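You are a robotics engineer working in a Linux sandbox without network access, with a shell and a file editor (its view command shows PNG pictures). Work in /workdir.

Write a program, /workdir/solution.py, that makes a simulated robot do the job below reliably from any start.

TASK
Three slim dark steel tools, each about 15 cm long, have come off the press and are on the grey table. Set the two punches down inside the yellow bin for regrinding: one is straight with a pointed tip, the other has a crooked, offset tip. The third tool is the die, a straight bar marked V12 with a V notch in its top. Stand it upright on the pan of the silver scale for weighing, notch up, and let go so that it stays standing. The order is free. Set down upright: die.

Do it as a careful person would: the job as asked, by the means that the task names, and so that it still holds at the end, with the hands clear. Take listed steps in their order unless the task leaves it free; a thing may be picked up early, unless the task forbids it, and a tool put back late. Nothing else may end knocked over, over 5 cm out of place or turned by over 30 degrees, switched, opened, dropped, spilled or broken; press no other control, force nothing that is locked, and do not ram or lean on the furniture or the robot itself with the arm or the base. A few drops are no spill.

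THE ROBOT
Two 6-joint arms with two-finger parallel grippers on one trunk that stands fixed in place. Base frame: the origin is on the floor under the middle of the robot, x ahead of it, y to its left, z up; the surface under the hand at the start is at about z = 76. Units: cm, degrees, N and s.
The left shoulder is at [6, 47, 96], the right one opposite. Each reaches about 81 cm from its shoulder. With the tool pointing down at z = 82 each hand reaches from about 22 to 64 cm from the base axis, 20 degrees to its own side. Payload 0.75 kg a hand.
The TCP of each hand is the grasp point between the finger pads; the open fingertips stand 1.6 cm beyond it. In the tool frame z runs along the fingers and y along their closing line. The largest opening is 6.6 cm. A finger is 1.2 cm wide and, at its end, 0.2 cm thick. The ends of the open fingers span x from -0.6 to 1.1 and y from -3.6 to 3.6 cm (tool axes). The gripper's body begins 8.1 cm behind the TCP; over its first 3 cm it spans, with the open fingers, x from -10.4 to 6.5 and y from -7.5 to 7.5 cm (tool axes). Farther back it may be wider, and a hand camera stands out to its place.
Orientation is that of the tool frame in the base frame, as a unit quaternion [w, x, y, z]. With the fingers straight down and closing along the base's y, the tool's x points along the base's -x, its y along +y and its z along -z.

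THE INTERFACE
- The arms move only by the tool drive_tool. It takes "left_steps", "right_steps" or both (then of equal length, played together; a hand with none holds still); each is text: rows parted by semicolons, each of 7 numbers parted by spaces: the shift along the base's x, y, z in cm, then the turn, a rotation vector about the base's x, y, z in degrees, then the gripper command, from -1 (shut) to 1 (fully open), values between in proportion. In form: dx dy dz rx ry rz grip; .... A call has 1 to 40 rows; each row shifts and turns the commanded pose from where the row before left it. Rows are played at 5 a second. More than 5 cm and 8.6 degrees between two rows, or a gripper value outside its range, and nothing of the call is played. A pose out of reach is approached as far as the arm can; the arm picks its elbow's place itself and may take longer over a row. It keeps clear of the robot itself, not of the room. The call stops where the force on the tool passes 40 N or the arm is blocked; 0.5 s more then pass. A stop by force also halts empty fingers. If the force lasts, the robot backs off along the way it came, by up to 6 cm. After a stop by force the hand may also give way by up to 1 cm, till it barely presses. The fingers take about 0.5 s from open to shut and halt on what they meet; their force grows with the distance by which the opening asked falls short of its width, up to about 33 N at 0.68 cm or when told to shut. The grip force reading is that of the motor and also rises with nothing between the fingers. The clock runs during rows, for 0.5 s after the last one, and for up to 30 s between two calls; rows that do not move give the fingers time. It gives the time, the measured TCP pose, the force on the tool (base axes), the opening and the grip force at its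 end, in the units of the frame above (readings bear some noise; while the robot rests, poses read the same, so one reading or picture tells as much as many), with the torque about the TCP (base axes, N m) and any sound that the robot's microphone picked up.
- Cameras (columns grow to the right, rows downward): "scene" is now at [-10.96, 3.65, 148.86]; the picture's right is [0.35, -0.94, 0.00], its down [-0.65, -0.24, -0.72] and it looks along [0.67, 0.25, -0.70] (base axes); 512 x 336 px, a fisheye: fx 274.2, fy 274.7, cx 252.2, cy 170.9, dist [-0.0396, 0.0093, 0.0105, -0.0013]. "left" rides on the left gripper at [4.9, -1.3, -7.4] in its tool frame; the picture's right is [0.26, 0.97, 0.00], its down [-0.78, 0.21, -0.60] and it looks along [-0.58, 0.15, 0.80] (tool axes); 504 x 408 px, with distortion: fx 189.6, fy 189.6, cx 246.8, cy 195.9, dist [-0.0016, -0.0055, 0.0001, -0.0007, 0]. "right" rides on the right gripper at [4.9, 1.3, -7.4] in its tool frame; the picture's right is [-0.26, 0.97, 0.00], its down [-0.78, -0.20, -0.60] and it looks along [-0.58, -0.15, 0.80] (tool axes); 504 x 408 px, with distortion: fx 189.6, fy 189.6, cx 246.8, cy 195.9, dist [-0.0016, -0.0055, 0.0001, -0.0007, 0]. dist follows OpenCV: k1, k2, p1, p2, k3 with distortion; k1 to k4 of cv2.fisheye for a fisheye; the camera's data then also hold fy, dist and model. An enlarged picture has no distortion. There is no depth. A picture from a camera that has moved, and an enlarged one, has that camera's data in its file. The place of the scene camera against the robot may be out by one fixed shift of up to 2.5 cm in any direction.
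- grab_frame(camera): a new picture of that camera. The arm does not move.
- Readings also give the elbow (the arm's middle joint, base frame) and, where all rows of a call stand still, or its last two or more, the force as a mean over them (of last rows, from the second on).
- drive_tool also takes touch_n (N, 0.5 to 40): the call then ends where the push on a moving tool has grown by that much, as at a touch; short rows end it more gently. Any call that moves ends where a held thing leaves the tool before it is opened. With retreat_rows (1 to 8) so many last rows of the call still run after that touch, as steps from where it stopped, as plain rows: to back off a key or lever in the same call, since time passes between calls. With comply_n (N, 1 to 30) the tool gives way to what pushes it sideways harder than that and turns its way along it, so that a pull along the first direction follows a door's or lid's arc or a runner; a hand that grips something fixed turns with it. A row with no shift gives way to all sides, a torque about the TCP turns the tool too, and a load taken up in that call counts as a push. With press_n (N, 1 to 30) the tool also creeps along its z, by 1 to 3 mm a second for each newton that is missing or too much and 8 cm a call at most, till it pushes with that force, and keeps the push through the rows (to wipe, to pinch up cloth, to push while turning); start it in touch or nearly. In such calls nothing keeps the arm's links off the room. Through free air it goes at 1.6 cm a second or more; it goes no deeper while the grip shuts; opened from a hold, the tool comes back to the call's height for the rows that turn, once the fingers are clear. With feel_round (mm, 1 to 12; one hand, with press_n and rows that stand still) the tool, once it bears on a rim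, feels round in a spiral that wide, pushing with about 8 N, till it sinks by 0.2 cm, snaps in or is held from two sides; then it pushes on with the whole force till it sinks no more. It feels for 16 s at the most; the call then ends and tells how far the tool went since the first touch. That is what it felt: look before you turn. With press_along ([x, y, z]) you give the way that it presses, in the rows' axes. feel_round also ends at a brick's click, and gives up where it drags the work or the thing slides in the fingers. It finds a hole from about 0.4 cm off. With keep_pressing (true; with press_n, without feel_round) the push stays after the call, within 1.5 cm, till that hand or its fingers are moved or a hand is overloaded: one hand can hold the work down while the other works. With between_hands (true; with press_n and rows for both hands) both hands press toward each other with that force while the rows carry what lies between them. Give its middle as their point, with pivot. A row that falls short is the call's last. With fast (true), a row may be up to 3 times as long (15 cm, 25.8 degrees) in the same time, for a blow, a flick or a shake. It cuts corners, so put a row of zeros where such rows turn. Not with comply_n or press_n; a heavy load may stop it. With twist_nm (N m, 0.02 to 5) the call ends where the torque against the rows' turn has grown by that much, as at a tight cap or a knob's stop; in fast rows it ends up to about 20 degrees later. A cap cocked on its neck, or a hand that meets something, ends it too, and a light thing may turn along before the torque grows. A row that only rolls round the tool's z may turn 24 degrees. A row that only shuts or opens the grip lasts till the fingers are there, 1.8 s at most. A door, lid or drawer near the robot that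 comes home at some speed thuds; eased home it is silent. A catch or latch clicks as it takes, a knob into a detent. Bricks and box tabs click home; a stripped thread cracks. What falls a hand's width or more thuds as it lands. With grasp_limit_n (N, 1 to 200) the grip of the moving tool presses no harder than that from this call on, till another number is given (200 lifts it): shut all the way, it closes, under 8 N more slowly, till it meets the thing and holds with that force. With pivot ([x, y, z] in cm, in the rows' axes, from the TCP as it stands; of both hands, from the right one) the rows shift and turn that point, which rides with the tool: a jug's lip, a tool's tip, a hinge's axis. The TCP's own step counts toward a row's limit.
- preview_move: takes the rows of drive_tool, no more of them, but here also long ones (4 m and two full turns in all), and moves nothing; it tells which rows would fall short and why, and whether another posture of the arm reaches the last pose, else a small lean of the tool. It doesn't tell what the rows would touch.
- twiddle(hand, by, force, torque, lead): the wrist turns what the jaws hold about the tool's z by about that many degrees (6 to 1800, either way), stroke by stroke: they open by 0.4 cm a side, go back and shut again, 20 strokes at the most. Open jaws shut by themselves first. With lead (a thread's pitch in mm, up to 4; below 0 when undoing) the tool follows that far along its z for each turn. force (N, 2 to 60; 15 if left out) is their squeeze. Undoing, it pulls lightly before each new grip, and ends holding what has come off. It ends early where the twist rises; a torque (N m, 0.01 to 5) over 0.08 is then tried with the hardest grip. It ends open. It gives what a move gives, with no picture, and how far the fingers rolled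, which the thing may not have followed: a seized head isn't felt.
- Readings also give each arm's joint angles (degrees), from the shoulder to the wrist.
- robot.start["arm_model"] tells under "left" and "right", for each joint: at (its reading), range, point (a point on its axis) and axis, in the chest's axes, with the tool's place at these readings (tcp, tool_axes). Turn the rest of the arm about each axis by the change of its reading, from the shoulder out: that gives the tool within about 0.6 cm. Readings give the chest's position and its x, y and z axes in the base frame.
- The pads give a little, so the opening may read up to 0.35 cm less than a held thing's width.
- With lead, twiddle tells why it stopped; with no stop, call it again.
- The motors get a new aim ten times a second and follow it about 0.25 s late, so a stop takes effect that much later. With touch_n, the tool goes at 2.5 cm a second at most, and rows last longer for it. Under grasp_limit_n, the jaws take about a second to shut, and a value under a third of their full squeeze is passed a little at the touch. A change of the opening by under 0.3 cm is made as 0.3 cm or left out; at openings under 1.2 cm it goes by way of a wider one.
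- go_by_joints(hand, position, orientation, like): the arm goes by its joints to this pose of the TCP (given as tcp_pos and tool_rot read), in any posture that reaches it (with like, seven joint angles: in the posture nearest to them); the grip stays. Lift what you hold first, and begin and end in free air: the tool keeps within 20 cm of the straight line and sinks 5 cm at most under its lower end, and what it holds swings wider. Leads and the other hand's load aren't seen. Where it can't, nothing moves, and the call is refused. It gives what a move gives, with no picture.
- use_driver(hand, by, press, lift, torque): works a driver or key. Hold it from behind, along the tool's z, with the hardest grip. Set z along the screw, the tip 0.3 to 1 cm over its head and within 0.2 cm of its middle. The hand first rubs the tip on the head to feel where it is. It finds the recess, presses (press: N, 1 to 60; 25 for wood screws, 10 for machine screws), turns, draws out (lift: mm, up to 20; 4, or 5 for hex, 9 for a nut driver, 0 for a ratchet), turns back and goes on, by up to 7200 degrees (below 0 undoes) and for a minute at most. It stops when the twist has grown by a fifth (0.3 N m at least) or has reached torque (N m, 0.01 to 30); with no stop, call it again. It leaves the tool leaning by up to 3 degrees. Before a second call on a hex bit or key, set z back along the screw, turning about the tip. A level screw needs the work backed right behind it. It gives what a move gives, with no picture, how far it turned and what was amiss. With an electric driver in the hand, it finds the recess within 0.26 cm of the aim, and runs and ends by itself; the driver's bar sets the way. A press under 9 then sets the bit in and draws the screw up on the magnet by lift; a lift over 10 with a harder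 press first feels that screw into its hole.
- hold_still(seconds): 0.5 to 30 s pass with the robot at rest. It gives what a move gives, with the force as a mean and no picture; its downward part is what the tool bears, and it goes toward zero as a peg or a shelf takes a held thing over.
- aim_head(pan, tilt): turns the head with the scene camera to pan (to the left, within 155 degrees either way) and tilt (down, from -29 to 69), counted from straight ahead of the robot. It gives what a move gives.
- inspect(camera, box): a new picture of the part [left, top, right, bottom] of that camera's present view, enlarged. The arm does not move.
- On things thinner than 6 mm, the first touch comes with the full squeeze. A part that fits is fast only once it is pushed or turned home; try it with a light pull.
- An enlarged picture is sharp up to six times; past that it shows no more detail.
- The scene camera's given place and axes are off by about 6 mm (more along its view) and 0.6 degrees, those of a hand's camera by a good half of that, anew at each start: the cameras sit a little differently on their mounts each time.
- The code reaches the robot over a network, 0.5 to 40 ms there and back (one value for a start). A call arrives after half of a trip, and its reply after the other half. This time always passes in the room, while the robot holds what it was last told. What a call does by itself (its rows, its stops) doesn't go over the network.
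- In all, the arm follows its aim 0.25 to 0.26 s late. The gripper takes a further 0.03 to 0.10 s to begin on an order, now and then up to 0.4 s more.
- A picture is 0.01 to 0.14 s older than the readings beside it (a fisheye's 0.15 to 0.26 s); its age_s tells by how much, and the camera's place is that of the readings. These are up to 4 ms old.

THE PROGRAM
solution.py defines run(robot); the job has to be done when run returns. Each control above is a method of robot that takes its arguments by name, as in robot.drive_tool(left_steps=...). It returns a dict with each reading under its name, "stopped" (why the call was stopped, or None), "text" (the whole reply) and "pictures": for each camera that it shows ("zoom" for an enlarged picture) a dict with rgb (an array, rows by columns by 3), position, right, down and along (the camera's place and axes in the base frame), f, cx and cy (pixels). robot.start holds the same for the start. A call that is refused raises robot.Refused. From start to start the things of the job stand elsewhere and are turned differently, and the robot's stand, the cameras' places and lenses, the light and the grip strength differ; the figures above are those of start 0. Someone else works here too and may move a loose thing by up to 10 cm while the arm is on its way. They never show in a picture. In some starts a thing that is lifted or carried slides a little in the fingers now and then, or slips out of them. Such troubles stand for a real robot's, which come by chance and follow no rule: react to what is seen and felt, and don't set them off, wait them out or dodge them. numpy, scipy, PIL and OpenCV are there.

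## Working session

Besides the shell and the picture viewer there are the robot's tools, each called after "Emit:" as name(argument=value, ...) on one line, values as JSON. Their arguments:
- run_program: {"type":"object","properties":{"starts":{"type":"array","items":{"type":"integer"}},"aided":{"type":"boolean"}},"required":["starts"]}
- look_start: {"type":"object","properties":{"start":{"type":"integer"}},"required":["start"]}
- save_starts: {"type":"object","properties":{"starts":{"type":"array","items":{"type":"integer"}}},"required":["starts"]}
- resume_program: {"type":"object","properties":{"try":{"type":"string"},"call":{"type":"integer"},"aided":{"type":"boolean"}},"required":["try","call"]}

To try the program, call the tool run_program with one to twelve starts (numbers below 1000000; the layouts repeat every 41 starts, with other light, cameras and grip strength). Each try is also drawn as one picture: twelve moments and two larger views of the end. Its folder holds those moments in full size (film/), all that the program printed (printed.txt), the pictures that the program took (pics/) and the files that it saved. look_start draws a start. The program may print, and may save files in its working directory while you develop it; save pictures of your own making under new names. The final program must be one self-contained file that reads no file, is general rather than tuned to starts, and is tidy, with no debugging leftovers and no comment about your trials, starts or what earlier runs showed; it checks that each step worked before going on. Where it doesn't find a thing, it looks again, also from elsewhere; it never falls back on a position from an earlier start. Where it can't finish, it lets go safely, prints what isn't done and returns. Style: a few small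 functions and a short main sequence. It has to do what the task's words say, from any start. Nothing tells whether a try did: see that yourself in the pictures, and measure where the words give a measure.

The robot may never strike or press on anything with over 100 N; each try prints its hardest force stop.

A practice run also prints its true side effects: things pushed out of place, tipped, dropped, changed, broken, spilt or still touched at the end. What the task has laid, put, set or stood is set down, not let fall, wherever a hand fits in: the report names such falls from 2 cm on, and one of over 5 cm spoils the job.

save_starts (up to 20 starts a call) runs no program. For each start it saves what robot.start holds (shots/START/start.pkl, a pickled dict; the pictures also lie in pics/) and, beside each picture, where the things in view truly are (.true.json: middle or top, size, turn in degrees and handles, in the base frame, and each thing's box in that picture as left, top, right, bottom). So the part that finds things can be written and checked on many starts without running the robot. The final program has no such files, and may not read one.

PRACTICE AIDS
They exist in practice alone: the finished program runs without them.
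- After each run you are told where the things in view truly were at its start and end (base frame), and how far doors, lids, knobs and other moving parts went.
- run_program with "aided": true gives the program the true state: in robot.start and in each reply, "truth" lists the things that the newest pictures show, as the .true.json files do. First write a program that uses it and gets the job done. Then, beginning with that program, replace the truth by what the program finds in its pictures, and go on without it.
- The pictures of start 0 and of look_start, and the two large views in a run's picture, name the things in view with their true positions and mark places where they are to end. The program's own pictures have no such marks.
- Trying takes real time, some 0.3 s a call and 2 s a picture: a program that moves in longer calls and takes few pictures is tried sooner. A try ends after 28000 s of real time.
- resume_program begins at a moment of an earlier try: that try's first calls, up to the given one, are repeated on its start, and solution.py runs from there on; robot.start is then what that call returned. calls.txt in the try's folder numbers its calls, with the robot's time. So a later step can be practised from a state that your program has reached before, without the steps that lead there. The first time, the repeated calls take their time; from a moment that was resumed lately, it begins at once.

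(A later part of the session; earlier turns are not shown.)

Emit:
run_program(starts=[1,4,7,12,16,18,19,21,22,27,29,31], aided=true)

```text
start 1: the program ran to its end; ended at 346 s after 236 calls; force stops 0; side effects: none; picture: runs/016_start1/film.png
truly, at the start (base frame, cm): straight punch middle [36.0, 31.0, 76.7], turned -90.0 degrees; parts bin middle [43.4, 9.7, 82.2], turned 2.0 degrees; offset punch middle [31.5, -14.0, 76.7], turned -171.0 degrees; bending die middle [37.8, -25.3, 83.5], turned 141.0 degrees; parts scale pan top [64.8, -15.0, 77.8], turned -90.0 degrees; parts scale tare button middle [54.4, -20.5, 77.9], slid to -0.0 (shut 0.0, open 0.2); bend key middle [54.5, -35.0, 84.3], slid to -0.0 (shut 0.0, open 0.5)
truly, at the end (base frame, cm): straight punch middle [43.5, 8.0, 77.1], turned -159.0 degrees; parts bin middle [43.4, 9.7, 82.2], turned 2.0 degrees; offset punch middle [45.2, 11.7, 78.3], turned 11.0 degrees; bending die middle [65.6, -15.8, 85.3], turned 20.0 degrees; parts scale pan top [64.8, -15.0, 77.8], turned -90.0 degrees; bend key middle [54.5, -35.0, 84.3], slid to -0.0 (shut 0.0, open 0.5); belt run key middle [54.5, -42.0, 84.3], slid to -0.0 (shut 0.0, open 0.5); microfibre cloth middle [35.7, -49.2, 76.3], its own corners [[24.8, -37.9, 76.3], [24.3, -59.4, 76.4], [45.9, -60.0, 76.3], [46.4, -38.6, 76.4]], 100% lying open; belt stop key middle [54.5, -49.0, 84.3], slid to -0.0 (shut 0.0, open 0.5); control switch middle [63.2, -35.0, 84.7], turned to 45.0 degrees (shut -45.0, open 45.0); angle dial middle [63.2, -43.5, 84.7], turned to -50.0 degrees (shut -50.0, open 50.0); angle bracket middle [56.8, 42.0, 78.7], turned -87.0 degrees; gauge slider middle [70.7, 14.6, 92.0], slid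 to 0.0 (shut 0.0, open 9.8); counter reset key middle [54.5, -56.0, 84.3], slid to -0.0 (shut 0.0, open 0.5)
truly, parts that move: parts scale tare button slides from 0 (shut) to 2 (open) mm: -0 at the start, -0 to -0 on the way, -0 at the end; bend key slides from 0 (shut) to 5 (open) mm: -0 at the start, -0 to -0 on the way, -0 at the end; belt stop key slides from 0 (shut) to 5 (open) mm: -0 at the start, -0 to -0 on the way, -0 at the end; control switch turns from -45 (shut) to 45 (open) degrees: 45 at the start, 45 to 45 on the way, 45 at the end; angle dial turns from -50 (shut) to 50 (open) degrees: -50 at the start, -50 to -50 on the way, -50 at the end; gauge slider slides from 0 (shut) to 98 (open) mm: 0 at the start, 0 to 0 on the way, 0 at the end; belt run key slides from 0 (shut) to 5 (open) mm: -0 at the start, -0 to -0 on the way, -0 at the end; regrip switch turns from -45 (shut) to 45 (open) degrees: -45 at the start, -45 to -45 on the way, -45 at the end
the offset punch left the fingers

start 4: the program ran to its end; ended at 285 s after 205 calls; force stops 0; side effects: none; picture: runs/016_start4/film.png
truly, at the start (base frame, cm): straight punch middle [36.0, 31.0, 76.7], turned -90.0 degrees; parts bin middle [34.2, 9.9, 82.2], turned 3.0 degrees; offset punch middle [31.5, -14.0, 76.7], turned -171.0 degrees; bending die middle [42.7, -15.5, 83.5], turned 123.0 degrees; parts scale pan top [64.8, -15.0, 77.8], turned -90.0 degrees; gauge slider middle [70.7, 14.7, 92.0], slid to 0.0 (shut 0.0, open 9.8); parts scale tare button middle [54.4, -20.5, 77.9], slid to -0.0 (shut 0.0, open 0.2); bend key middle [54.5, -35.0, 84.3], slid to -0.0 (shut 0.0, open 0.5)
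truly, at the end (base frame, cm): straight punch middle [34.8, 11.6, 77.1], turned 139.0 degrees; parts bin middle [34.2, 9.9, 82.2], turned 3.0 degrees; offset punch middle [36.9, 7.6, 77.1], turned -11.0 degrees; bending die middle [65.7, -14.1, 85.3], turned 13.0 degrees; parts scale pan top [64.8, -15.0, 77.8], turned -90.0 degrees; bend key middle [54.5, -35.0, 84.3], slid to -0.0 (shut 0.0, open 0.5); belt run key middle [54.5, -42.0, 84.3], slid to -0.0 (shut 0.0, open 0.5); parts scale tare button middle [54.4, -20.5, 77.9], slid to -0.0 (shut 0.0, open 0.2); microfibre cloth middle [35.7, -49.2, 76.3], its own corners [[24.8, -37.9, 76.3], [24.3, -59.4, 76.4], [45.9, -60.0, 76.3], [46.5, -38.6, 76.4]], 100% lying open; belt stop key middle [54.5, -49.0, 84.3], slid to -0.0 (shut 0.0, open 0.5); control switch middle [63.2, -35.0, 84.7], turned to 45.0 degrees (shut -45.0, open 45.0); angle bracket middle [56.8, 42.0, 78.7], turned -87.0 degrees; gauge slider middle [70.7, 14.7, 92.0], slid to 0.0 (shut 0.0, open 9.8); angle dial middle [63.2, -43.5, 84.7], turned to -50.0 degrees (shut -50.0, open 50.0); sanding block middle [65.0, 30.5, 77.5], turned -2.0 degrees
truly, parts that move: gauge slider slides from 0 (shut) to 98 (open) mm: 0 at the start, 0 to 0 on the way, 0 at the end; parts scale tare button slides from 0 (shut) to 2 (open) mm: -0 at the start, -0 to -0 on the way, -0 at the end; bend key slides from 0 (shut) to 5 (open) mm: -0 at the start, -0 to -0 on the way, -0 at the end; belt stop key slides from 0 (shut) to 5 (open) mm: -0 at the start, -0 to -0 on the way, -0 at the end; control switch turns from -45 (shut) to 45 (open) degrees: 45 at the start, 45 to 45 on the way, 45 at the end; angle dial turns from -50 (shut) to 50 (open) degrees: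 -50 at the start, -50 to -50 on the way, -50 at the end; belt run key slides from 0 (shut) to 5 (open) mm: -0 at the start, -0 to -0 on the way, -0 at the end; regrip switch turns from -45 (shut) to 45 (open) degrees: -45 at the start, -45 to -45 on the way, -45 at the end
the straight punch has been moved

start 7: the program ran to its end; ended at 329 s after 222 calls; force stops 1, the hardest at 40 N; side effects: none; picture: runs/016_start7/film.png
truly, at the start (base frame, cm): straight punch middle [36.0, 31.0, 76.7], turned -90.0 degrees; parts bin middle [35.5, 6.9, 82.2], turned 111.0 degrees; offset punch middle [31.5, -14.0, 76.7], turned -171.0 degrees; bending die middle [36.6, -15.9, 83.5], turned 143.0 degrees; parts scale pan top [64.8, -15.0, 77.8], turned -90.0 degrees; parts scale tare button middle [54.4, -20.5, 77.9], slid to -0.0 (shut 0.0, open 0.2); bend key middle [54.5, -35.0, 84.3], slid to -0.0 (shut 0.0, open 0.5)
truly, at the end (base frame, cm): straight punch middle [36.3, 6.2, 77.1], turned 7.0 degrees; parts bin middle [35.5, 6.9, 82.2], turned 111.0 degrees; offset punch middle [32.0, 8.8, 77.1], turned 158.0 degrees; bending die middle [64.9, -14.5, 85.3], turned 40.0 degrees; parts scale pan top [64.8, -15.0, 77.8], turned -90.0 degrees; bend key middle [54.5, -35.0, 84.3], slid to -0.0 (shut 0.0, open 0.5); belt run key middle [54.5, -42.0, 84.3], slid to -0.0 (shut 0.0, open 0.5); microfibre cloth middle [35.7, -49.2, 76.3], its own corners [[24.8, -37.9, 76.3], [24.3, -59.4, 76.4], [45.9, -60.0, 76.3], [46.4, -38.6, 76.4]], 100% lying open; belt stop key middle [54.5, -49.0, 84.3], slid to -0.0 (shut 0.0, open 0.5); control switch middle [63.2, -35.0, 84.7], turned to 45.0 degrees (shut -45.0, open 45.0); angle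 bracket middle [56.8, 42.0, 78.7], turned -87.0 degrees; gauge slider middle [70.7, 14.6, 92.0], slid to 0.0 (shut 0.0, open 9.8); angle dial middle [63.2, -43.5, 84.7], turned to -50.0 degrees (shut -50.0, open 50.0); sanding block middle [65.0, 30.5, 77.5], turned -2.0 degrees
truly, parts that move: parts scale tare button slides from 0 (shut) to 2 (open) mm: -0 at the start, -0 to -0 on the way, -0 at the end; bend key slides from 0 (shut) to 5 (open) mm: -0 at the start, -0 to -0 on the way, -0 at the end; control switch turns from -45 (shut) to 45 (open) degrees: 45 at the start, 45 to 45 on the way, 45 at the end; angle dial turns from -50 (shut) to 50 (open) degrees: -50 at the start, -50 to -50 on the way, -50 at the end; gauge slider slides from 0 (shut) to 98 (open) mm: 0 at the start, 0 to 0 on the way, 0 at the end; belt run key slides from 0 (shut) to 5 (open) mm: -0 at the start, -0 to -0 on the way, -0 at the end; belt stop key slides from 0 (shut) to 5 (open) mm: -0 at the start, -0 to -0 on the way, -0 at the end; counter reset key slides from 0 (shut) to 5 (open) mm: -0 at the start, -0 to -0 on the way, -0 at the end
the fingers missed the straight punch
the straight punch has been moved

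start 12: the program ran to its end; ended at 264 s after 192 calls; force stops 0; side effects: none; picture: runs/016_start12/film.png
truly, at the start (base frame, cm): straight punch middle [36.0, 36.0, 76.7], turned -90.0 degrees; parts bin middle [38.4, 13.5, 82.2], turned -104.0 degrees; offset punch middle [31.5, -9.0, 76.7], turned -171.0 degrees; bending die middle [37.9, -6.0, 83.5], turned -140.0 degrees; parts scale pan top [64.8, -10.0, 77.8], turned -90.0 degrees; parts scale tare button middle [54.4, -15.5, 77.9], slid to -0.0 (shut 0.0, open 0.2); bend key middle [54.5, -30.0, 84.3], slid to -0.0 (shut 0.0, open 0.5)
truly, at the end (base frame, cm): straight punch middle [36.9, 14.4, 77.1], turned 60.0 degrees; parts bin middle [38.4, 13.5, 82.2], turned -104.0 degrees; offset punch middle [39.2, 10.4, 77.8], turned -101.0 degrees; bending die middle [63.2, -9.4, 85.3], turned 109.0 degrees; parts scale pan top [64.8, -10.0, 77.8], turned -90.0 degrees; belt run key middle [54.5, -37.0, 84.3], slid to -0.0 (shut 0.0, open 0.5); microfibre cloth middle [35.7, -44.2, 76.3], its own corners [[24.8, -32.9, 76.3], [24.3, -54.4, 76.4], [45.9, -55.0, 76.3], [46.5, -33.6, 76.4]], 100% lying open; belt stop key middle [54.5, -44.0, 84.3], slid to -0.0 (shut 0.0, open 0.5); parts scale tare button middle [54.4, -15.5, 77.9], slid to -0.0 (shut 0.0, open 0.2); control switch middle [63.2, -30.0, 84.7], turned to 45.0 degrees (shut -45.0, open 45.0); angle dial middle [63.2, -38.5, 84.7], turned to -50.0 degrees (shut -50.0, open 50.0); counter reset key middle [54.5, -51.0, 84.3], slid to -0.0 (shut 0.0, open 0.5); gauge slider middle [70.7, 19.7, 92.0], slid to 0.0 (shut 0.0, open 9.8); regrip switch middle [63.2, -47.0, 84.7], turned to -45.0 degrees (shut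 -45.0, open 45.0)
truly, parts that move: parts scale tare button slides from 0 (shut) to 2 (open) mm: -0 at the start, -0 to -0 on the way, -0 at the end; bend key slides from 0 (shut) to 5 (open) mm: -0 at the start, -0 to -0 on the way, -0 at the end; belt stop key slides from 0 (shut) to 5 (open) mm: -0 at the start, -0 to -0 on the way, -0 at the end; control switch turns from -45 (shut) to 45 (open) degrees: 45 at the start, 45 to 45 on the way, 45 at the end; angle dial turns from -50 (shut) to 50 (open) degrees: -50 at the start, -50 to -50 on the way, -50 at the end; regrip switch turns from -45 (shut) to 45 (open) degrees: -45 at the start, -45 to -45 on the way, -45 at the end; gauge slider slides from 0 (shut) to 98 (open) mm: 0 at the start, 0 to 0 on the way, 0 at the end; belt run key slides from 0 (shut) to 5 (open) mm: -0 at the start, -0 to -0 on the way, -0 at the end

start 16: the program ran to its end; ended at 258 s after 189 calls; force stops 0; side effects: none; picture: runs/016_start16/film.png
truly, at the start (base frame, cm): straight punch middle [36.0, 26.0, 76.7], turned -90.0 degrees; parts bin middle [29.5, 2.5, 82.2], turned 5.0 degrees; offset punch middle [31.5, -19.0, 76.7], turned -171.0 degrees; bending die middle [39.7, -32.9, 83.5], turned -116.0 degrees; parts scale pan top [64.8, -20.0, 77.8], turned -90.0 degrees; bend key middle [54.5, -40.0, 84.3], slid to -0.0 (shut 0.0, open 0.5); parts scale tare button middle [54.4, -25.5, 77.9], slid to -0.0 (shut 0.0, open 0.2); belt run key middle [54.5, -47.0, 84.3], slid to -0.0 (shut 0.0, open 0.5); control switch middle [63.2, -40.0, 84.7], turned to 45.0 degrees (shut -45.0, open 45.0); parts scale middle [63.0, -20.0, 76.9], turned -90.0 degrees; belt stop key middle [54.5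, -54.0, 84.3], slid to -0.0 (shut 0.0, open 0.5); angle dial middle [63.2, -48.5, 84.7], turned to -50.0 degrees (shut -50.0, open 50.0); gauge slider middle [70.7, 9.6, 92.0], slid to 0.0 (shut 0.0, open 9.8); microfibre cloth middle [35.7, -54.2, 76.3], its own corners [[24.8, -42.9, 76.3], [24.3, -64.4, 76.4], [45.9, -65.0, 76.3], [46.4, -43.6, 76.4]], 100% lying open
truly, at the end (base frame, cm): straight punch middle [30.1, 4.2, 77.1], turned -66.0 degrees; parts bin middle [29.5, 2.5, 82.2], turned 5.0 degrees; offset punch middle [26.0, 1.9, 77.1], turned 133.0 degrees; bending die middle [65.3, -21.2, 85.3], turned -50.0 degrees; parts scale pan top [64.8, -20.0, 77.8], turned -90.0 degrees; bend key middle [54.5, -40.0, 84.3], slid to -0.0 (shut 0.0, open 0.5); belt run key middle [54.5, -47.0, 84.3], slid to -0.0 (shut 0.0, open 0.5); angle bracket middle [56.8, 37.0, 78.7], turned -87.0 degrees; microfibre cloth middle [35.7, -54.2, 76.3], its own corners [[24.8, -42.9, 76.3], [24.3, -64.4, 76.4], [45.9, -65.0, 76.3], [46.4, -43.6, 76.4]], 100% lying open; control switch middle [63.2, -40.0, 84.7], turned to 45.0 degrees (shut -45.0, open 45.0); belt stop key middle [54.5, -54.0, 84.3], slid to -0.0 (shut 0.0, open 0.5); parts scale middle [63.0, -20.0, 76.9], turned -90.0 degrees; sanding block middle [65.0, 25.5, 77.5], turned -2.0 degrees
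truly, parts that move: bend key slides from 0 (shut) to 5 (open) mm: -0 at the start, -0 to -0 on the way, -0 at the end; parts scale tare button slides from 0 (shut) to 2 (open) mm: -0 at the start, -0 to -0 on the way, -0 at the end; belt run key slides from 0 (shut) to 5 (open) mm: -0 at the start, -0 to -0 on the way, -0 at the end; control switch turns from -45 (shut) to 45 (open) degrees: 45 at the start, 45 to 45 on the way, 45 at the end; belt stop key slides from 0 (shut) to 5 (open) mm: -0 at the start, -0 to -0 on the way, -0 at the end; angle dial turns from -50 (shut) to 50 (open) degrees: -50 at the start, -50 to -50 on the way, -50 at the end; gauge slider slides from 0 (shut) to 98 (open) mm: 0 at the start, 0 to 0 on the way, 0 at the end; counter reset key slides from 0 (shut) to 5 (open) mm: -0 at the start, -0 to -0 on the way, -0 at the end

start 18: the program ran to its end; ended at 349 s after 237 calls; force stops 1, the hardest at 40 N; side effects: none; picture: runs/016_start18/film.png
truly, at the start (base frame, cm): straight punch middle [36.0, 36.0, 76.7], turned -90.0 degrees; parts bin middle [35.9, 12.3, 82.2], turned 174.0 degrees; offset punch middle [31.5, -9.0, 76.7], turned -171.0 degrees; bending die middle [37.1, -6.2, 83.5], turned -89.0 degrees; parts scale pan top [64.8, -10.0, 77.8], turned -90.0 degrees; parts scale tare button middle [54.4, -15.5, 77.9], slid to -0.0 (shut 0.0, open 0.2); bend key middle [54.5, -30.0, 84.3], slid to -0.0 (shut 0.0, open 0.5)
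truly, at the end (base frame, cm): straight punch middle [36.8, 13.3, 77.1], turned -27.0 degrees; parts bin middle [35.9, 12.3, 82.2], turned 174.0 degrees; offset punch middle [32.8, 9.2, 77.1], turned -88.0 degrees; bending die middle [62.5, -11.0, 85.3], turned -146.0 degrees; parts scale pan top [64.8, -10.0, 77.8], turned -90.0 degrees; bend key middle [54.5, -30.0, 84.3], slid to -0.0 (shut 0.0, open 0.5); belt run key middle [54.5, -37.0, 84.3], slid to -0.0 (shut 0.0, open 0.5); microfibre cloth middle [35.7, -44.2, 76.3], its own corners [[24.8, -32.9, 76.3], [24.3, -54.4, 76.4], [45.9, -55.0, 76.3], [46.5, -33.6, 76.4]], 100% lying open; belt stop key middle [54.5, -44.0, 84.3], slid to -0.0 (shut 0.0, open 0.5); parts scale tare button middle [54.4, -15.5, 77.9], slid to -0.0 (shut 0.0, open 0.2); control switch middle [63.2, -30.0, 84.7], turned to 45.0 degrees (shut -45.0, open 45.0); angle dial middle [63.2, -38.5, 84.7], turned to -50.0 degrees (shut -50.0, open 50.0); counter reset key middle [54.5, -51.0, 84.3], slid to -0.0 (shut 0.0, open 0.5); gauge slider middle [70.7, 19.7, 92.0], slid to 0.0 (shut 0.0, open 9.8); regrip switch middle [63.2, -47.0, 84.7], turned to -45.0 degrees (shut -45.0, open 45.0)
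truly, parts that move: parts scale tare button slides from 0 (shut) to 2 (open) mm: -0 at the start, -0 to -0 on the way, -0 at the end; bend key slides from 0 (shut) to 5 (open) mm: -0 at the start, -0 to -0 on the way, -0 at the end; belt run key slides from 0 (shut) to 5 (open) mm: -0 at the start, -0 to -0 on the way, -0 at the end; belt stop key slides from 0 (shut) to 5 (open) mm: -0 at the start, -0 to -0 on the way, -0 at the end; control switch turns from -45 (shut) to 45 (open) degrees: 45 at the start, 45 to 45 on the way, 45 at the end; angle dial turns from -50 (shut) to 50 (open) degrees: -50 at the start, -50 to -50 on the way, -50 at the end; regrip switch turns from -45 (shut) to 45 (open) degrees: -45 at the start, -45 to -45 on the way, -45 at the end; gauge slider slides from 0 (shut) to 98 (open) mm: 0 at the start, 0 to 0 on the way, 0 at the end
the offset punch left the fingers

start 19: the program ran to its end; ended at 318 s after 232 calls; force stops 0; side effects: none; picture: runs/016_start19/film.png
truly, at the start (base frame, cm): straight punch middle [36.0, 31.0, 76.7], turned -90.0 degrees; parts bin middle [30.9, 3.0, 82.2], turned -93.0 degrees; offset punch middle [31.5, -14.0, 76.7], turned -171.0 degrees; bending die middle [42.3, -10.0, 83.5], turned 33.0 degrees; parts scale pan top [64.8, -15.0, 77.8], turned -90.0 degrees; parts scale tare button middle [54.4, -20.5, 77.9], slid to -0.0 (shut 0.0, open 0.2); bend key middle [54.5, -35.0, 84.3], slid to -0.0 (shut 0.0, open 0.5)
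truly, at the end (base frame, cm): straight punch middle [32.6, 3.3, 77.1], turned 96.0 degrees; parts bin middle [30.9, 3.0, 82.2], turned -93.0 degrees; offset punch middle [30.5, 1.4, 78.6], turned -78.0 degrees; bending die middle [65.9, -14.3, 85.3], turned -80.0 degrees; parts scale pan top [64.8, -15.0, 77.8], turned -90.0 degrees; bend key middle [54.5, -35.0, 84.3], slid to -0.0 (shut 0.0, open 0.5); belt run key middle [54.5, -42.0, 84.3], slid to -0.0 (shut 0.0, open 0.5); microfibre cloth middle [35.7, -49.2, 76.3], its own corners [[24.8, -37.9, 76.3], [24.3, -59.4, 76.4], [45.9, -60.0, 76.3], [46.5, -38.6, 76.4]], 100% lying open; belt stop key middle [54.5, -49.0, 84.3], slid to -0.0 (shut 0.0, open 0.5); control switch middle [63.2, -35.0, 84.7], turned to 45.0 degrees (shut -45.0, open 45.0); angle bracket middle [56.8, 42.0, 78.7], turned -87.0 degrees; gauge slider middle [70.7, 14.7, 92.0], slid to 0.0 (shut 0.0, open 9.8); angle dial middle [63.2, -43.5, 84.7], turned to -50.0 degrees (shut -50.0, open 50.0); sanding block middle [65.0, 30.5, 77.5], turned -2.0 degrees
truly, parts that move: parts scale tare button slides from 0 (shut) to 2 (open) mm: -0 at the start, -0 to -0 on the way, -0 at the end; bend key slides from 0 (shut) to 5 (open) mm: -0 at the start, -0 to -0 on the way, -0 at the end; belt stop key slides from 0 (shut) to 5 (open) mm: -0 at the start, -0 to -0 on the way, -0 at the end; control switch turns from -45 (shut) to 45 (open) degrees: 45 at the start, 45 to 45 on the way, 45 at the end; angle dial turns from -50 (shut) to 50 (open) degrees: -50 at the start, -50 to -50 on the way, -50 at the end; gauge slider slides from 0 (shut) to 98 (open) mm: 0 at the start, 0 to 0 on the way, 0 at the end; belt run key slides from 0 (shut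) to 5 (open) mm: -0 at the start, -0 to -0 on the way, -0 at the end; regrip switch turns from -45 (shut) to 45 (open) degrees: -45 at the start, -45 to -45 on the way, -45 at the end
the straight punch is not where it was

start 21: the program ran to its end; ended at 276 s after 195 calls; force stops 0; side effects: none; picture: runs/016_start21/film.png
truly, at the start (base frame, cm): straight punch middle [41.0, 31.0, 76.7], turned -90.0 degrees; parts bin middle [40.1, 7.2, 82.2], turned 174.0 degrees; offset punch middle [36.5, -14.0, 76.7], turned -171.0 degrees; bending die middle [48.8, -21.2, 83.5], turned -90.0 degrees; parts scale pan top [69.8, -15.0, 77.8], turned -90.0 degrees; bend key middle [59.5, -35.0, 84.3], slid to -0.0 (shut 0.0, open 0.5); parts scale tare button middle [59.4, -20.5, 77.9], slid to -0.0 (shut 0.0, open 0.2); belt run key middle [59.5, -42.0, 84.3], slid to -0.0 (shut 0.0, open 0.5)
truly, at the end (base frame, cm): straight punch middle [40.8, 8.0, 77.1], turned -16.0 degrees; parts bin middle [40.1, 7.2, 82.2], turned 175.0 degrees; offset punch middle [40.0, 4.7, 78.6], turned 165.0 degrees; bending die middle [67.8, -16.3, 85.3], turned -58.0 degrees; parts scale pan top [69.8, -15.0, 77.8], turned -90.0 degrees; bend key middle [59.5, -35.0, 84.3], slid to -0.0 (shut 0.0, open 0.5); microfibre cloth middle [40.7, -49.2, 76.3], its own corners [[29.8, -37.9, 76.3], [29.3, -59.4, 76.4], [50.9, -60.0, 76.3], [51.5, -38.6, 76.4]], 100% lying open; belt run key middle [59.5, -42.0, 84.3], slid to -0.0 (shut 0.0, open 0.5); belt stop key middle [59.5, -49.0, 84.3], slid to -0.0 (shut 0.0, open 0.5); control switch middle [68.2, -35.0, 84.7], turned to 45.0 degrees (shut -45.0, open 45.0)
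truly, parts that move: bend key slides from 0 (shut) to 5 (open) mm: -0 at the start, -0 to -0 on the way, -0 at the end; parts scale tare button slides from 0 (shut) to 2 (open) mm: -0 at the start, -0 to -0 on the way, -0 at the end; belt run key slides from 0 (shut) to 5 (open) mm: -0 at the start, -0 to -0 on the way, -0 at the end; control switch turns from -45 (shut) to 45 (open) degrees: 45 at the start, 45 to 45 on the way, 45 at the end; belt stop key slides from 0 (shut) to 5 (open) mm: -0 at the start, -0 to -0 on the way, -0 at the end; angle dial turns from -50 (shut) to 50 (open) degrees: -50 at the start, -50 to -50 on the way, -50 at the end; regrip switch turns from -45 (shut) to 45 (open) degrees: -45 at the start, -45 to -45 on the way, -45 at the end; counter reset key slides from 0 (shut) to 5 (open) mm: -0 at the start, -0 to -0 on the way, -0 at the end

start 22: the program ran to its end; ended at 456 s after 348 calls; force stops 0; side effects: none; picture: runs/016_start22/film.png
truly, at the start (base frame, cm): straight punch middle [36.0, 36.0, 76.7], turned -90.0 degrees; parts bin middle [31.4, 9.3, 82.2], turned 81.0 degrees; offset punch middle [31.5, -9.0, 76.7], turned -171.0 degrees; bending die middle [29.6, -21.7, 83.5], turned 146.0 degrees; parts scale pan top [64.8, -10.0, 77.8], turned -90.0 degrees; gauge slider middle [70.7, 19.7, 92.0], slid to 0.0 (shut 0.0, open 9.8); parts scale tare button middle [54.4, -15.5, 77.9], slid to -0.0 (shut 0.0, open 0.2); bend key middle [54.5, -30.0, 84.3], slid to -0.0 (shut 0.0, open 0.5)
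truly, at the end (base frame, cm): straight punch middle [32.9, 38.7, 77.3], turned 147.0 degrees; parts bin middle [31.4, 9.3, 82.2], turned 81.0 degrees; offset punch middle [33.1, 8.0, 77.1], turned -122.0 degrees; bending die middle [62.1, -8.5, 85.3], turned 20.0 degrees; parts scale pan top [64.8, -10.0, 77.8], turned -90.0 degrees; belt run key middle [54.5, -37.0, 84.3], slid to -0.0 (shut 0.0, open 0.5); microfibre cloth middle [35.7, -44.2, 76.3], its own corners [[24.8, -32.9, 76.3], [24.3, -54.4, 76.4], [45.9, -55.0, 76.3], [46.5, -33.6, 76.4]], 100% lying open; belt stop key middle [54.5, -44.0, 84.3], slid to -0.0 (shut 0.0, open 0.5); parts scale tare button middle [54.4, -15.5, 77.9], slid to -0.0 (shut 0.0, open 0.2); control switch middle [63.2, -30.0, 84.7], turned to 45.0 degrees (shut -45.0, open 45.0); counter reset key middle [54.5, -51.0, 84.3], slid to -0.0 (shut 0.0, open 0.5); gauge slider middle [70.7, 19.7, 92.0], slid to 0.0 (shut 0.0, open 9.8)
truly, parts that move: gauge slider slides from 0 (shut) to 98 (open) mm: 0 at the start, 0 to 0 on the way, 0 at the end; parts scale tare button slides from 0 (shut) to 2 (open) mm: -0 at the start, -0 to -0 on the way, -0 at the end; bend key slides from 0 (shut) to 5 (open) mm: -0 at the start, -0 to -0 on the way, -0 at the end; control switch turns from -45 (shut) to 45 (open) degrees: 45 at the start, 45 to 45 on the way, 45 at the end; angle dial turns from -50 (shut) to 50 (open) degrees: -50 at the start, -50 to -50 on the way, -50 at the end; regrip switch turns from -45 (shut) to 45 (open) degrees: -45 at the start, -45 to -45 on the way, -45 at the end; belt stop key slides from 0 (shut) to 5 (open) mm: -0 at the start, -0 to -0 on the way, -0 at the end; counter reset key slides from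 0 (shut) to 5 (open) mm: -0 at the start, -0 to -0 on the way, -0 at the end
the straight punch left the fingers
the straight punch left the fingers
the straight punch left the fingers
the straight punch is nowhere to be seen
the offset punch has been moved
Not done: the straight punch is not seen in its place.

start 27: the program ran to its end; ended at 272 s after 197 calls; force stops 0; side effects: none; picture: runs/016_start27/film.png
truly, at the start (base frame, cm): straight punch middle [36.0, 26.0, 76.7], turned -90.0 degrees; parts bin middle [35.4, 4.8, 82.2], turned 86.0 degrees; offset punch middle [31.5, -19.0, 76.7], turned -171.0 degrees; bending die middle [44.9, -25.0, 83.5], turned 106.0 degrees; parts scale pan top [64.8, -20.0, 77.8], turned -90.0 degrees; parts scale tare button middle [54.4, -25.5, 77.9], slid to -0.0 (shut 0.0, open 0.2); bend key middle [54.5, -40.0, 84.3], slid to -0.0 (shut 0.0, open 0.5)
truly, at the end (base frame, cm): straight punch middle [35.5, 5.8, 77.1], turned 10.0 degrees; parts bin middle [35.4, 4.8, 82.2], turned 86.0 degrees; offset punch middle [35.4, 5.7, 78.6], turned -177.0 degrees; bending die middle [63.2, -21.7, 85.3], turned 110.0 degrees; parts scale pan top [64.8, -20.0, 77.8], turned -90.0 degrees; bend key middle [54.5, -40.0, 84.3], slid to -0.0 (shut 0.0, open 0.5); belt run key middle [54.5, -47.0, 84.3], slid to -0.0 (shut 0.0, open 0.5); angle bracket middle [56.8, 37.0, 78.7], turned -87.0 degrees; microfibre cloth middle [35.7, -54.2, 76.3], its own corners [[24.8, -42.9, 76.3], [24.3, -64.4, 76.4], [45.9, -65.0, 76.3], [46.4, -43.6, 76.4]], 100% lying open; control switch middle [63.2, -40.0, 84.7], turned to 45.0 degrees (shut -45.0, open 45.0); belt stop key middle [54.5, -54.0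, 84.3], slid to -0.0 (shut 0.0, open 0.5); sanding block middle [65.0, 25.5, 77.5], turned -2.0 degrees; parts scale middle [63.0, -20.0, 76.9], turned -90.0 degrees
truly, parts that move: parts scale tare button slides from 0 (shut) to 2 (open) mm: -0 at the start, -0 to -0 on the way, -0 at the end; bend key slides from 0 (shut) to 5 (open) mm: -0 at the start, -0 to -0 on the way, -0 at the end; control switch turns from -45 (shut) to 45 (open) degrees: 45 at the start, 45 to 45 on the way, 45 at the end; belt run key slides from 0 (shut) to 5 (open) mm: -0 at the start, -0 to -0 on the way, -0 at the end; belt stop key slides from 0 (shut) to 5 (open) mm: -0 at the start, -0 to -0 on the way, -0 at the end; angle dial turns from -50 (shut) to 50 (open) degrees: -50 at the start, -50 to -50 on the way, -50 at the end; regrip switch turns from -45 (shut) to 45 (open) degrees: -45 at the start, -45 to -45 on the way, -45 at the end; counter reset key slides from 0 (shut) to 5 (open) mm: -0 at the start, -0 to -0 on the way, -0 at the end

start 29: the program ran to its end; ended at 292 s after 197 calls; force stops 0; side effects: none; picture: runs/016_start29/film.png
truly, at the start (base frame, cm): straight punch middle [36.0, 31.0, 76.7], turned -90.0 degrees; parts bin middle [35.5, 8.4, 82.2], turned 66.0 degrees; offset punch middle [31.5, -14.0, 76.7], turned -171.0 degrees; bending die middle [45.0, -11.8, 83.5], turned 168.0 degrees; parts scale pan top [64.8, -15.0, 77.8], turned -90.0 degrees; parts scale tare button middle [54.4, -20.5, 77.9], slid to -0.0 (shut 0.0, open 0.2); bend key middle [54.5, -35.0, 84.3], slid to -0.0 (shut 0.0, open 0.5)
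truly, at the end (base frame, cm): straight punch middle [35.7, 8.2, 77.1], turned -34.0 degrees; parts bin middle [35.5, 8.4, 82.2], turned 66.0 degrees; offset punch middle [34.6, 11.9, 77.1], turned 112.0 degrees; bending die middle [64.7, -14.2, 85.3], turned 130.0 degrees; parts scale pan top [64.8, -15.0, 77.8], turned -90.0 degrees; bend key middle [54.5, -35.0, 84.3], slid to -0.0 (shut 0.0, open 0.5); belt run key middle [54.5, -42.0, 84.3], slid to -0.0 (shut 0.0, open 0.5); microfibre cloth middle [35.7, -49.2, 76.3], its own corners [[24.8, -37.9, 76.3], [24.3, -59.4, 76.4], [45.9, -60.0, 76.3], [46.4, -38.6, 76.4]], 100% lying open; belt stop key middle [54.5, -49.0, 84.3], slid to -0.0 (shut 0.0, open 0.5); control switch middle [63.2, -35.0, 84.7], turned to 45.0 degrees (shut -45.0, open 45.0); angle bracket middle [56.8, 42.0, 78.7], turned -87.0 degrees; gauge slider middle [70.7, 14.6, 92.0], slid to 0.0 (shut 0.0, open 9.8); angle dial middle [63.2, -43.5, 84.7], turned to -50.0 degrees (shut -50.0, open 50.0); sanding block middle [65.0, 30.5, 77.5], turned -2.0 degrees; counter reset key middle [54.5, -56.0, 84.3], slid to -0.0 (shut 0.0, open 0.5)
truly, parts that move: parts scale tare button slides from 0 (shut) to 2 (open) mm: -0 at the start, -0 to -0 on the way, -0 at the end; bend key slides from 0 (shut) to 5 (open) mm: -0 at the start, -0 to -0 on the way, -0 at the end; belt stop key slides from 0 (shut) to 5 (open) mm: -0 at the start, -0 to -0 on the way, -0 at the end; control switch turns from -45 (shut) to 45 (open) degrees: 45 at the start, 45 to 45 on the way, 45 at the end; angle dial turns from -50 (shut) to 50 (open) degrees: -50 at the start, -50 to -50 on the way, -50 at the end; gauge slider slides from 0 (shut) to 98 (open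) mm: 0 at the start, 0 to 0 on the way, 0 at the end; counter reset key slides from 0 (shut) to 5 (open) mm: -0 at the start, -0 to -0 on the way, -0 at the end; belt run key slides from 0 (shut) to 5 (open) mm: -0 at the start, -0 to -0 on the way, -0 at the end

start 31: the program ran to its end; ended at 302 s after 229 calls; force stops 0; side effects: none; picture: runs/016_start31/film.png
truly, at the start (base frame, cm): straight punch middle [36.0, 31.0, 76.7], turned -90.0 degrees; parts bin middle [33.1, 14.3, 82.2], turned -90.0 degrees; offset punch middle [31.5, -14.0, 76.7], turned -171.0 degrees; bending die middle [44.8, -28.3, 83.5], turned -30.0 degrees; parts scale pan top [64.8, -15.0, 77.8], turned -90.0 degrees; parts scale tare button middle [54.4, -20.5, 77.9], slid to -0.0 (shut 0.0, open 0.2); bend key middle [54.5, -35.0, 84.3], slid to -0.0 (shut 0.0, open 0.5)
truly, at the end (base frame, cm): straight punch middle [32.0, 14.2, 77.1], turned -150.0 degrees; parts bin middle [33.1, 14.3, 82.2], turned -90.0 degrees; offset punch middle [33.0, 19.0, 77.1], turned 106.0 degrees; bending die middle [63.0, -15.9, 85.3], turned -51.0 degrees; parts scale pan top [64.8, -15.0, 77.8], turned -90.0 degrees; bend key middle [54.5, -35.0, 84.3], slid to -0.0 (shut 0.0, open 0.5); belt run key middle [54.5, -42.0, 84.3], slid to -0.0 (shut 0.0, open 0.5); parts scale tare button middle [54.4, -20.5, 77.9], slid to -0.0 (shut 0.0, open 0.2); microfibre cloth middle [35.7, -49.2, 76.3], its own corners [[24.8, -37.9, 76.3], [24.3, -59.4, 76.4], [45.9, -60.0, 76.3], [46.5, -38.6, 76.4]], 100% lying open; belt stop key middle [54.5, -49.0, 84.3], slid to -0.0 (shut 0.0, open 0.5); control switch middle [63.2, -35.0, 84.7], turned to 45.0 degrees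 (shut -45.0, open 45.0); angle dial middle [63.2, -43.5, 84.7], turned to -50.0 degrees (shut -50.0, open 50.0); angle bracket middle [56.8, 42.0, 78.7], turned -87.0 degrees; gauge slider middle [70.7, 14.7, 92.0], slid to 0.0 (shut 0.0, open 9.8); counter reset key middle [54.5, -56.0, 84.3], slid to -0.0 (shut 0.0, open 0.5)
truly, parts that move: parts scale tare button slides from 0 (shut) to 2 (open) mm: -0 at the start, -0 to -0 on the way, -0 at the end; bend key slides from 0 (shut) to 5 (open) mm: -0 at the start, -0 to -0 on the way, -0 at the end; control switch turns from -45 (shut) to 45 (open) degrees: 45 at the start, 45 to 45 on the way, 45 at the end; angle dial turns from -50 (shut) to 50 (open) degrees: -50 at the start, -50 to -50 on the way, -50 at the end; counter reset key slides from 0 (shut) to 5 (open) mm: -0 at the start, -0 to -0 on the way, -0 at the end; gauge slider slides from 0 (shut) to 98 (open) mm: 0 at the start, 0 to 0 on the way, 0 at the end; belt stop key slides from 0 (shut) to 5 (open) mm: -0 at the start, -0 to -0 on the way, -0 at the end; belt run key slides from 0 (shut) to 5 (open) mm: -0 at the start, -0 to -0 on the way, -0 at the end
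the straight punch left the fingers
```

```bash
cd /workdir; sed -n '/pick  left straight/,$p' runs/016_start22/dbg.txt | grep -v orient | sed 's/  */ /g' | cut -c1-175 | head -90
```

```text
[ 94 104.1] >> pick left straight punch 
[ 95 120.8] r 20 d [ -0.2 -21.6 -1.6 1.4 1.1 -42.3] at [ 29.8 -47.1 106.1] q [113. 3. 90. -4.] F [11. 1. 5.] w 6.6 0.0 
[ 96 122.0] l 3 d [0. 0. 0. 0. 0. 0.] at [ 30.2 24.8 106.5] q [95. 1. 91. -2.] F [ 3. -3. -2.] w 5.4 0.1 
[ 97 128.0] l 27 d [ 5.7 14.8 -16. -25.9 -2.1 -46. ] at [35.6 39.8 91.5] q [ 124. 31. 65. -110.] F [ 2. -0. 6.] w 5.4 0.0 
[101 128.0] look_at True 0.63 [0.63, 0.85] straight punch at [36.1 36.4 76.7] az 90 lean 90.0 low 76.00 | TRUE [36.0, 36.0, 76.7] yaw -90.0 tilt 90 low 76.0 [-0.2 -0.1 -0.6 2.
[102 131.6] l 8 d [ 0.8 -0.2 -8. -1.2 -2.3 1.8] at [36.5 39.6 83.4] q [ 130. 40. 49. -123.] F [3. 0. 6.] w 5.4 0.1 
[106 131.6] look_at True 0.72 [0.72, 0.83] straight punch at [36.2 36.4 76.7] az 90 lean 90.0 low 76.00 | TRUE [36.0, 36.0, 76.7] yaw -90.0 tilt 90 low 76.0 [-0.1 -0.1 -0.6 1.
[107 134.4] l 4 d [-0.2 0.1 -2.7 0.4 -0.4 0.5] at [36.3 39.6 80.6] q [ 131. 44. 44. -128.] F [4. 1. 6.] w 5.4 0.0 
[108 138.8] l 19 d [ 0. 0. -2.7 0. 0. 0. ] at [36.3 39.6 78. ] q [ 131. 48. 41. -134.] F [ 1. 1. 10.] w 5.37 0.1 
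[109 140.1] l 3 d [0. 0. 0. 0. 0. 0.] at [36.3 39.6 78. ] q [ 131. 48. 41. -134.] F [ 1. 1. 11.] w 2.31 20.5 
[110 142.2] l 8 d [0. 0. 5.5 0. 0. 0. ] at [35.4 39.6 82.1] q [ 131. 40. 48. -123.] F [ -1. -0. -15.] w 2.31 21.2 
[110 142.2] >> lay_in_bin left
[111 145.1] l 40 d [ -7.5 -20.6 19.4 5.3 -6.8 -60.4] at [35.8 39.6 89.2] q [ 127. 34. 60. -112.] F [1. 0. 1.] w 0.0 14.9 STOP stopped in row 5 (left hand): the held thing left
[111 145.1] !! TROUBLE the straight punch left the fingers
[111 145.1] >> punch_in_bin straight punch
[112 146.6] l 3 d [0. 0. 0. 0. 0. 0.] at [35.8 39.6 89.2] q [ 127. 34. 59. -112.] F [-0. 1. 1.] w 6.6 0.2 
[113 155.2] l 40 d [ -4.9 -25.3 12.3 26.7 12.6 91.4] at [ 30.9 14.4 101.4] q [81. 6. 91. 53.] F [-12. 12. -5.] w 6.6 0.1 
[114 157.2] l 7 d [ 1.8 -2.4 -1.6 -3.4 9.8 37. ] at [ 33. 11.8 100.3] q [78. 18. 87. 83.] F [ 1. -2. 6.] w 6.6 0.0 
[117 157.2] look_in_bin 0.0
[118 162.6] r 20 d [ 0.2 22.2 -0.4 -0.3 0.3 44.7] at [ 29.8 -24.9 105.5] q [98. 3. 88. -5.] F [-11. -8. -7.] w 6.6 0.1 
[119 167.4] l 21 d [ -3.1 13. 6.5 -2.6 -14.8 -85.2] at [ 29.9 24.6 105.8] q [95. -0. 92. -2.] F [ 6. -6. 0.] w 6.6 0.0 
[133 167.4] search_for True 0.63 straight punch at [35.2 36.3 76.7] az 70 lean 90.0 low 76.00 | TRUE [35.4, 36.2, 76.7] yaw 99.0 tilt 90 low 76.0 4.1s
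[133 167.4] >> pick left straight punch 
[134 177.5] r 20 d [ -0. -22. 0.2 0.2 0.3 -44.5] at [ 30. -46.9 105.7] q [113. 4. 90. -4.] F [13. 0. 6.] w 6.6 0.1 
[135 178.8] l 3 d [0. 0. 0. 0. 0. 0.] at [ 29.9 24.7 105.9] q [95. -0. 92. -2.] F [ 1. -2. -3.] w 5.4 0.0 
[136 185.4] l 30 d [ 6.6 14.4 -15.1 -17.7 2.8 -65.8] at [36.6 39.4 92. ] q [ 116. 18. 70. -115.] F [ 2. -1. 6.] w 5.4 0.1 
[140 185.4] look_at True 0.69 [0.69, 0.83] straight punch at [35.5 36.5 76.7] az 70 lean 90.0 low 76.00 | TRUE [35.4, 36.2, 76.7] yaw 99.0 tilt 90 low 76.0 [-0.1 -0. -0.3 2.5 
[141 189.3] l 9 d [ 0.1 0.1 -8.9 -2.9 -1.6 2.2] at [36.7 39.4 83. ] q [ 124. 26. 51. -125.] F [ 3. -0. 7.] w 5.4 0.2 
[145 189.3] look_at True 0.71 [0.71, 0.81] straight punch at [35.6 36.6 76.7] az 71 lean 90.0 low 76.00 | TRUE [35.4, 36.2, 76.7] yaw 99.0 tilt 90 low 76.0 [-0.1 -0.1 -0.2 2.5
[146 192.1] l 4 d [ 0.1 0.3 -2.7 0. 0. 0.2] at [36.8 39.7 80.2] q [ 125. 27. 47. -128.] F [ 3. -1. 6.] w 5.4 0.2 
[147 196.2] l 19 d [ 0. 0. -2.7 0. 0. 0. ] at [36.8 39.8 78. ] q [ 125. 29. 44. -131.] F [-4. -1. -1.] w 5.46 1.3 STOP stopped in row 18 (left hand): the force on the tool cha
[148 197.6] l 3 d [0. 0. 0. 0. 0. 0.] at [36.6 39.8 78. ] q [ 125. 29. 44. -130.] F [-6. -1. 0.] w 2.31 20.8 
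[149 199.7] l 8 d [0. 0. 5.5 0. 0. 0. ] at [36. 39.8 81.2] q [ 125. 26. 50. -126.] F [4. 0. 1.] w 0.0 16.4 STOP stopped in row 6 (left hand): the held thing left the tool; the
[149 199.7] !! TROUBLE the straight punch left the fingers
[149 199.7] >> punch_in_bin straight punch
[150 201.7] l 3 d [0. 0. 0. 0. 0. 0.] at [36. 39.8 81.2] q [ 125. 26. 50. -126.] F [ 3. -0. 0.] w 6.6 0.1 
[151 210.5] l 40 d [ -6. -24.2 20.1 20.9 0.2 84.2] at [ 30.1 15.6 101.1] q [86. 1. 88. 27.] F [-11. 12. -7.] w 6.6 0.1 
[152 213.2] l 11 d [ 2.8 -3.7 -1.6 -1. 12.7 64.7] at [ 32.9 11.8 100.1] q [78. 17. 87. 84.] F [ 1. -2. 6.] w 6.6 0.1 
[155 213.2] look_in_bin 0.0
[156 218.6] r 20 d [-0.1 22.1 0.1 0.4 -0.5 44.6] at [ 29.5 -25.1 105.6] q [99. 4. 89. -5.] F [-10. -9. -6.] w 6.6 0.0 
[157 223.4] l 21 d [ -3.1 13. 6.7 -2.9 -14.4 -85.1] at [ 30.1 24.6 105.8] q [95. -0. 92. -2.] F [ 8. -9. 2.] w 6.6 0.1 
[171 223.4] search_for True 0.60 straight punch at [34. 36.3 76.7] az 70 lean 90.0 low 76.00 | TRUE [34.4, 36.4, 76.7] yaw 70.0 tilt 90 low 76.0 5.0s
[171 223.4] >> pick left straight punch 
[172 234.7] r 20 d [ 0.3 -21.7 0.3 -0. 0. -44.5] at [ 30.3 -46.6 105.8] q [112. 3. 90. -3.] F [12. -0. 5.] w 6.6 0.1 
[173 236.1] l 3 d [0. 0. 0. 0. 0. 0.] at [ 30. 24.8 105.9] q [95. -0. 92. -2.] F [-1. -1. -6.] w 5.4 0.0 
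[174 242.9] l 31 d [ 5.1 14.5 -15.1 -34. 2.9 -65.6] at [34.9 39.4 91.8] q [ 118. 32. 78. -130.] F [ 1. -1. 5.] w 5.4 0.0 
[178 242.9] look_at True 0.73 [0.73, 0.84] straight punch at [34.7 36.7 76.7] az 70 lean 90.0 low 76.00 | TRUE [34.4, 36.4, 76.7] yaw 70.0 tilt 90 low 76.0 [-0.2 -0. 0. 3. -0.
[179 246.6] l 9 d [ 1.1 0.4 -8.9 -3. -2. 2.2] at [36.1 39.7 82.8] q [ 122. 39. 63. -143.] F [1. 1. 8.] w 5.4 0.0 
[183 246.6] look_at True 0.70 [0.7, 0.81] straight punch at [34.8 36.7 76.7] az 70 lean 90.0 low 76.00 | TRUE [34.4, 36.4, 76.7] yaw 70.0 tilt 90 low 76.0 [-0.1 -0.1 -0.3 2. -
[184 249.2] l 4 d [-0.1 0.1 -2.4 0.8 0.5 0.6] at [36.1 39.9 80.4] q [ 122. 40. 60. -145.] F [4. 0. 5.] w 5.4 0.0 
[185 253.4] l 19 d [ 0. 0. -2.8 0. 0. 0. ] at [35.8 39.9 78.1] q [ 122. 42. 57. -148.] F [-4. -0. 1.] w 5.4 0.0 STOP stopped in row 18 (left hand): the force on the tool chang
[186 254.7] l 3 d [0. 0. 0. 0. 0. 0.] at [35.8 39.9 78.1] q [ 122. 42. 57. -148.] F [-4. -2. 0.] w 2.31 21.6 
[187 256.9] l 8 d [0. 0. 5.5 0. 0. 0. ] at [35.4 39.9 82.6] q [ 122. 38. 64. -141.] F [ 1. 1. -14.] w 2.31 21.0 
[187 256.9] >> lay_in_bin left
[188 259.6] l 40 d [ -7. -21.8 18.6 5.3 -12.1 -50.8] at [35.6 39.8 90.3] q [ 119. 35. 76. -132.] F [3. 1. 1.] w 0.0 15.1 STOP stopped in row 5 (left hand): the held thing left
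[188 259.6] !! TROUBLE the straight punch left the fingers
[188 259.6] >> punch_in_bin straight punch
[189 261.1] l 3 d [0. 0. 0. 0. 0. 0.] at [35.5 39.8 90.3] q [ 119. 35. 75. -132.] F [2. 1. 0.] w 6.6 0.1 
[190 269.8] l 40 d [ -4.8 -25. 11. 32.4 5.5 98.6] at [ 30.6 15. 101.2] q [85. 1. 87. 42.] F [-11. 12. -6.] w 6.6 0.0 
[191 272.2] l 9 d [ 2.3 -3. -1.5 -3.3 14.5 49.7] at [ 33.1 11.9 100.1] q [78. 18. 87. 83.] F [ 1. -1. 6.] w 6.6 0.0 
[194 272.2] look_in_bin 0.0
[195 277.5] r 20 d [-0.3 21.8 0.1 0.2 -0.1 44.4] at [ 29.6 -25.2 105.6] q [98. 3. 89. -5.] F [-10. -9. -7.] w 6.6 0.0 
[196 282.5] l 21 d [ -3.3 13. 6.7 -2.9 -14.5 -84.9] at [ 30. 24.6 105.7] q [95. -0. 92. -1.] F [ 8. -8. 2.] w 6.6 0.2 
[210 282.5] search_for False 0.40 straight punch none 5.9s
[211 294.0] l 21 d [ 0. 22.3 1.1 -4. 0.2 44.7] at [ 30.1 47.1 107.3] q [110. 3. 93. -2.] F [9. 0. 3.] w 6.6 0.0 
[212 297.2] r 13 d [ 0.4 -12.2 -5. 7.4 -7.7 -23. ] at [ 30.4 -37. 100.6] q [124. 4. 70. -5.] F [ 5. 3. -1.] w 6.6 0.0 
[218 297.2] search_for False 0.16 straight punch none 1.4s
[219 301.7] r 12 d [ 15.8 -1.3 0.3 -0.6 -0.1 -11.3] at [ 45.8 -38.4 101. ] q [97. 3. 70. -2.] F [-15. -4. -6.] w 6.6 0.0 
[225 301.7] search_for False 0.26 straight punch none 1.5s
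[226 307.8] r 19 d [-19.5 17. 0.2 -0.8 -0.3 39.3] at [ 26.5 -21.4 100.8] q [113. 2. 69. -2.] F [ 4. 3. -3.] w 6.6 0.2 
[232 307.8] search_for False 0.21 straight punch none 1.3s
[233 313.1] r 16 d [ 21.7 2.6 -0.3 1.4 0.6 -17.7] at [ 48.2 -18.9 100.6] q [69. 3. 78. -2.] F [-19. -10. -7.] w 6.6 0.0 
[236 313.1] search_for False 0.87 straight punch none 0.7s
[237 315.4] r 5 d [ 5.2 2.2 0. 5.8 -9. -0.4] at [ 53.1 -16.6 100.4] q [64. 4. 68. -3.] F [-18. -11. -4.] w 6.6 0.0 
[242 315.4] search_for False 0.30 straight punch none 1.4s
[243 322.8] r 26 d [-23.1 -30.3 5.1 -12.7 17.1 -33.2] at [ 30.6 -46.7 106. ] q [112. 2. 90. -1.] F [11. 2. 2.] w 6.6 0.1 
[244 328.6] l 26 d [ -5.5 -27.8 2. -7.8 -5.4 -56.1] at [ 24.4 19.7 109.4] q [97. 3. 85. -2.] F [-6. 10. -6.] w 6.6 0.0 
[248 328.6] search_for False 0.24 straight punch none 1.2s
[249 331.3] l 4 d [ 2.2 1.7 -7.8 0. -0.2 5.1] at [ 26.6 21. 102.1] q [111. 3. 70. -2.] F [-1. -1. 7.] w 6.6 0.0 
[253 331.3] search_for False 0.26 straight punch none 1.1s
[254 336.3] l 16 d [21.5 -2.4 -0.3 1.2 0.6 18.2] at [ 48. 19. 101.] q [67. 2. 81. -0.] F [-18. 12. -7.] w 6.6 0.1 
[260 336.3] search_for False 0.35 straight punch none 1.5s
[261 341.8] l 16 d [-17.8 18.3 0.4 0.4 -0.6 11.6] at [ 30.3 37.1 101.6] q [122. 1. 73. -1.] F [10. -5. 2.] w 6.6 0.0 
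[267 341.8] search_for False 0.32 straight punch none 1.4s
[268 346.4] l 12 d [15.9 1.4 -0.2 -0.4 -1.6 10.5] at [ 45.8 38.6 101.4] q [96. 1. 70. 0.] F [-14. 3. -6.] w 6.6 0.2 
[274 346.4] search_for False 0.34 straight punch none 1.4s
[275 351.1] l 13 d [-15.7 8.4 4.6 1.5 11.2 11.6] at [ 30.6 46.9 105.9] q [111. 2. 91. -1.] F [10. -2. 4.] w 6.6 0.1 
[275 351.1] >> pick right offset punch 
[276 359.7] r 3 d [0. 0. 0. 0. 0. 0.] at [ 30.4 -46.8 106.2] q [112. 2. 90. -1.] F [ 2. -0. -2.] w 5.4 0.0 
[277 368.4] r 40 d [ 1.3 33.9 -5.3 3.4 13.3 -83. ] at [ 31.5 -13.3 101. ] q [ 95. 12. 69. 127.] F [-2. -4. 1.] w 5.4 0.1 
```

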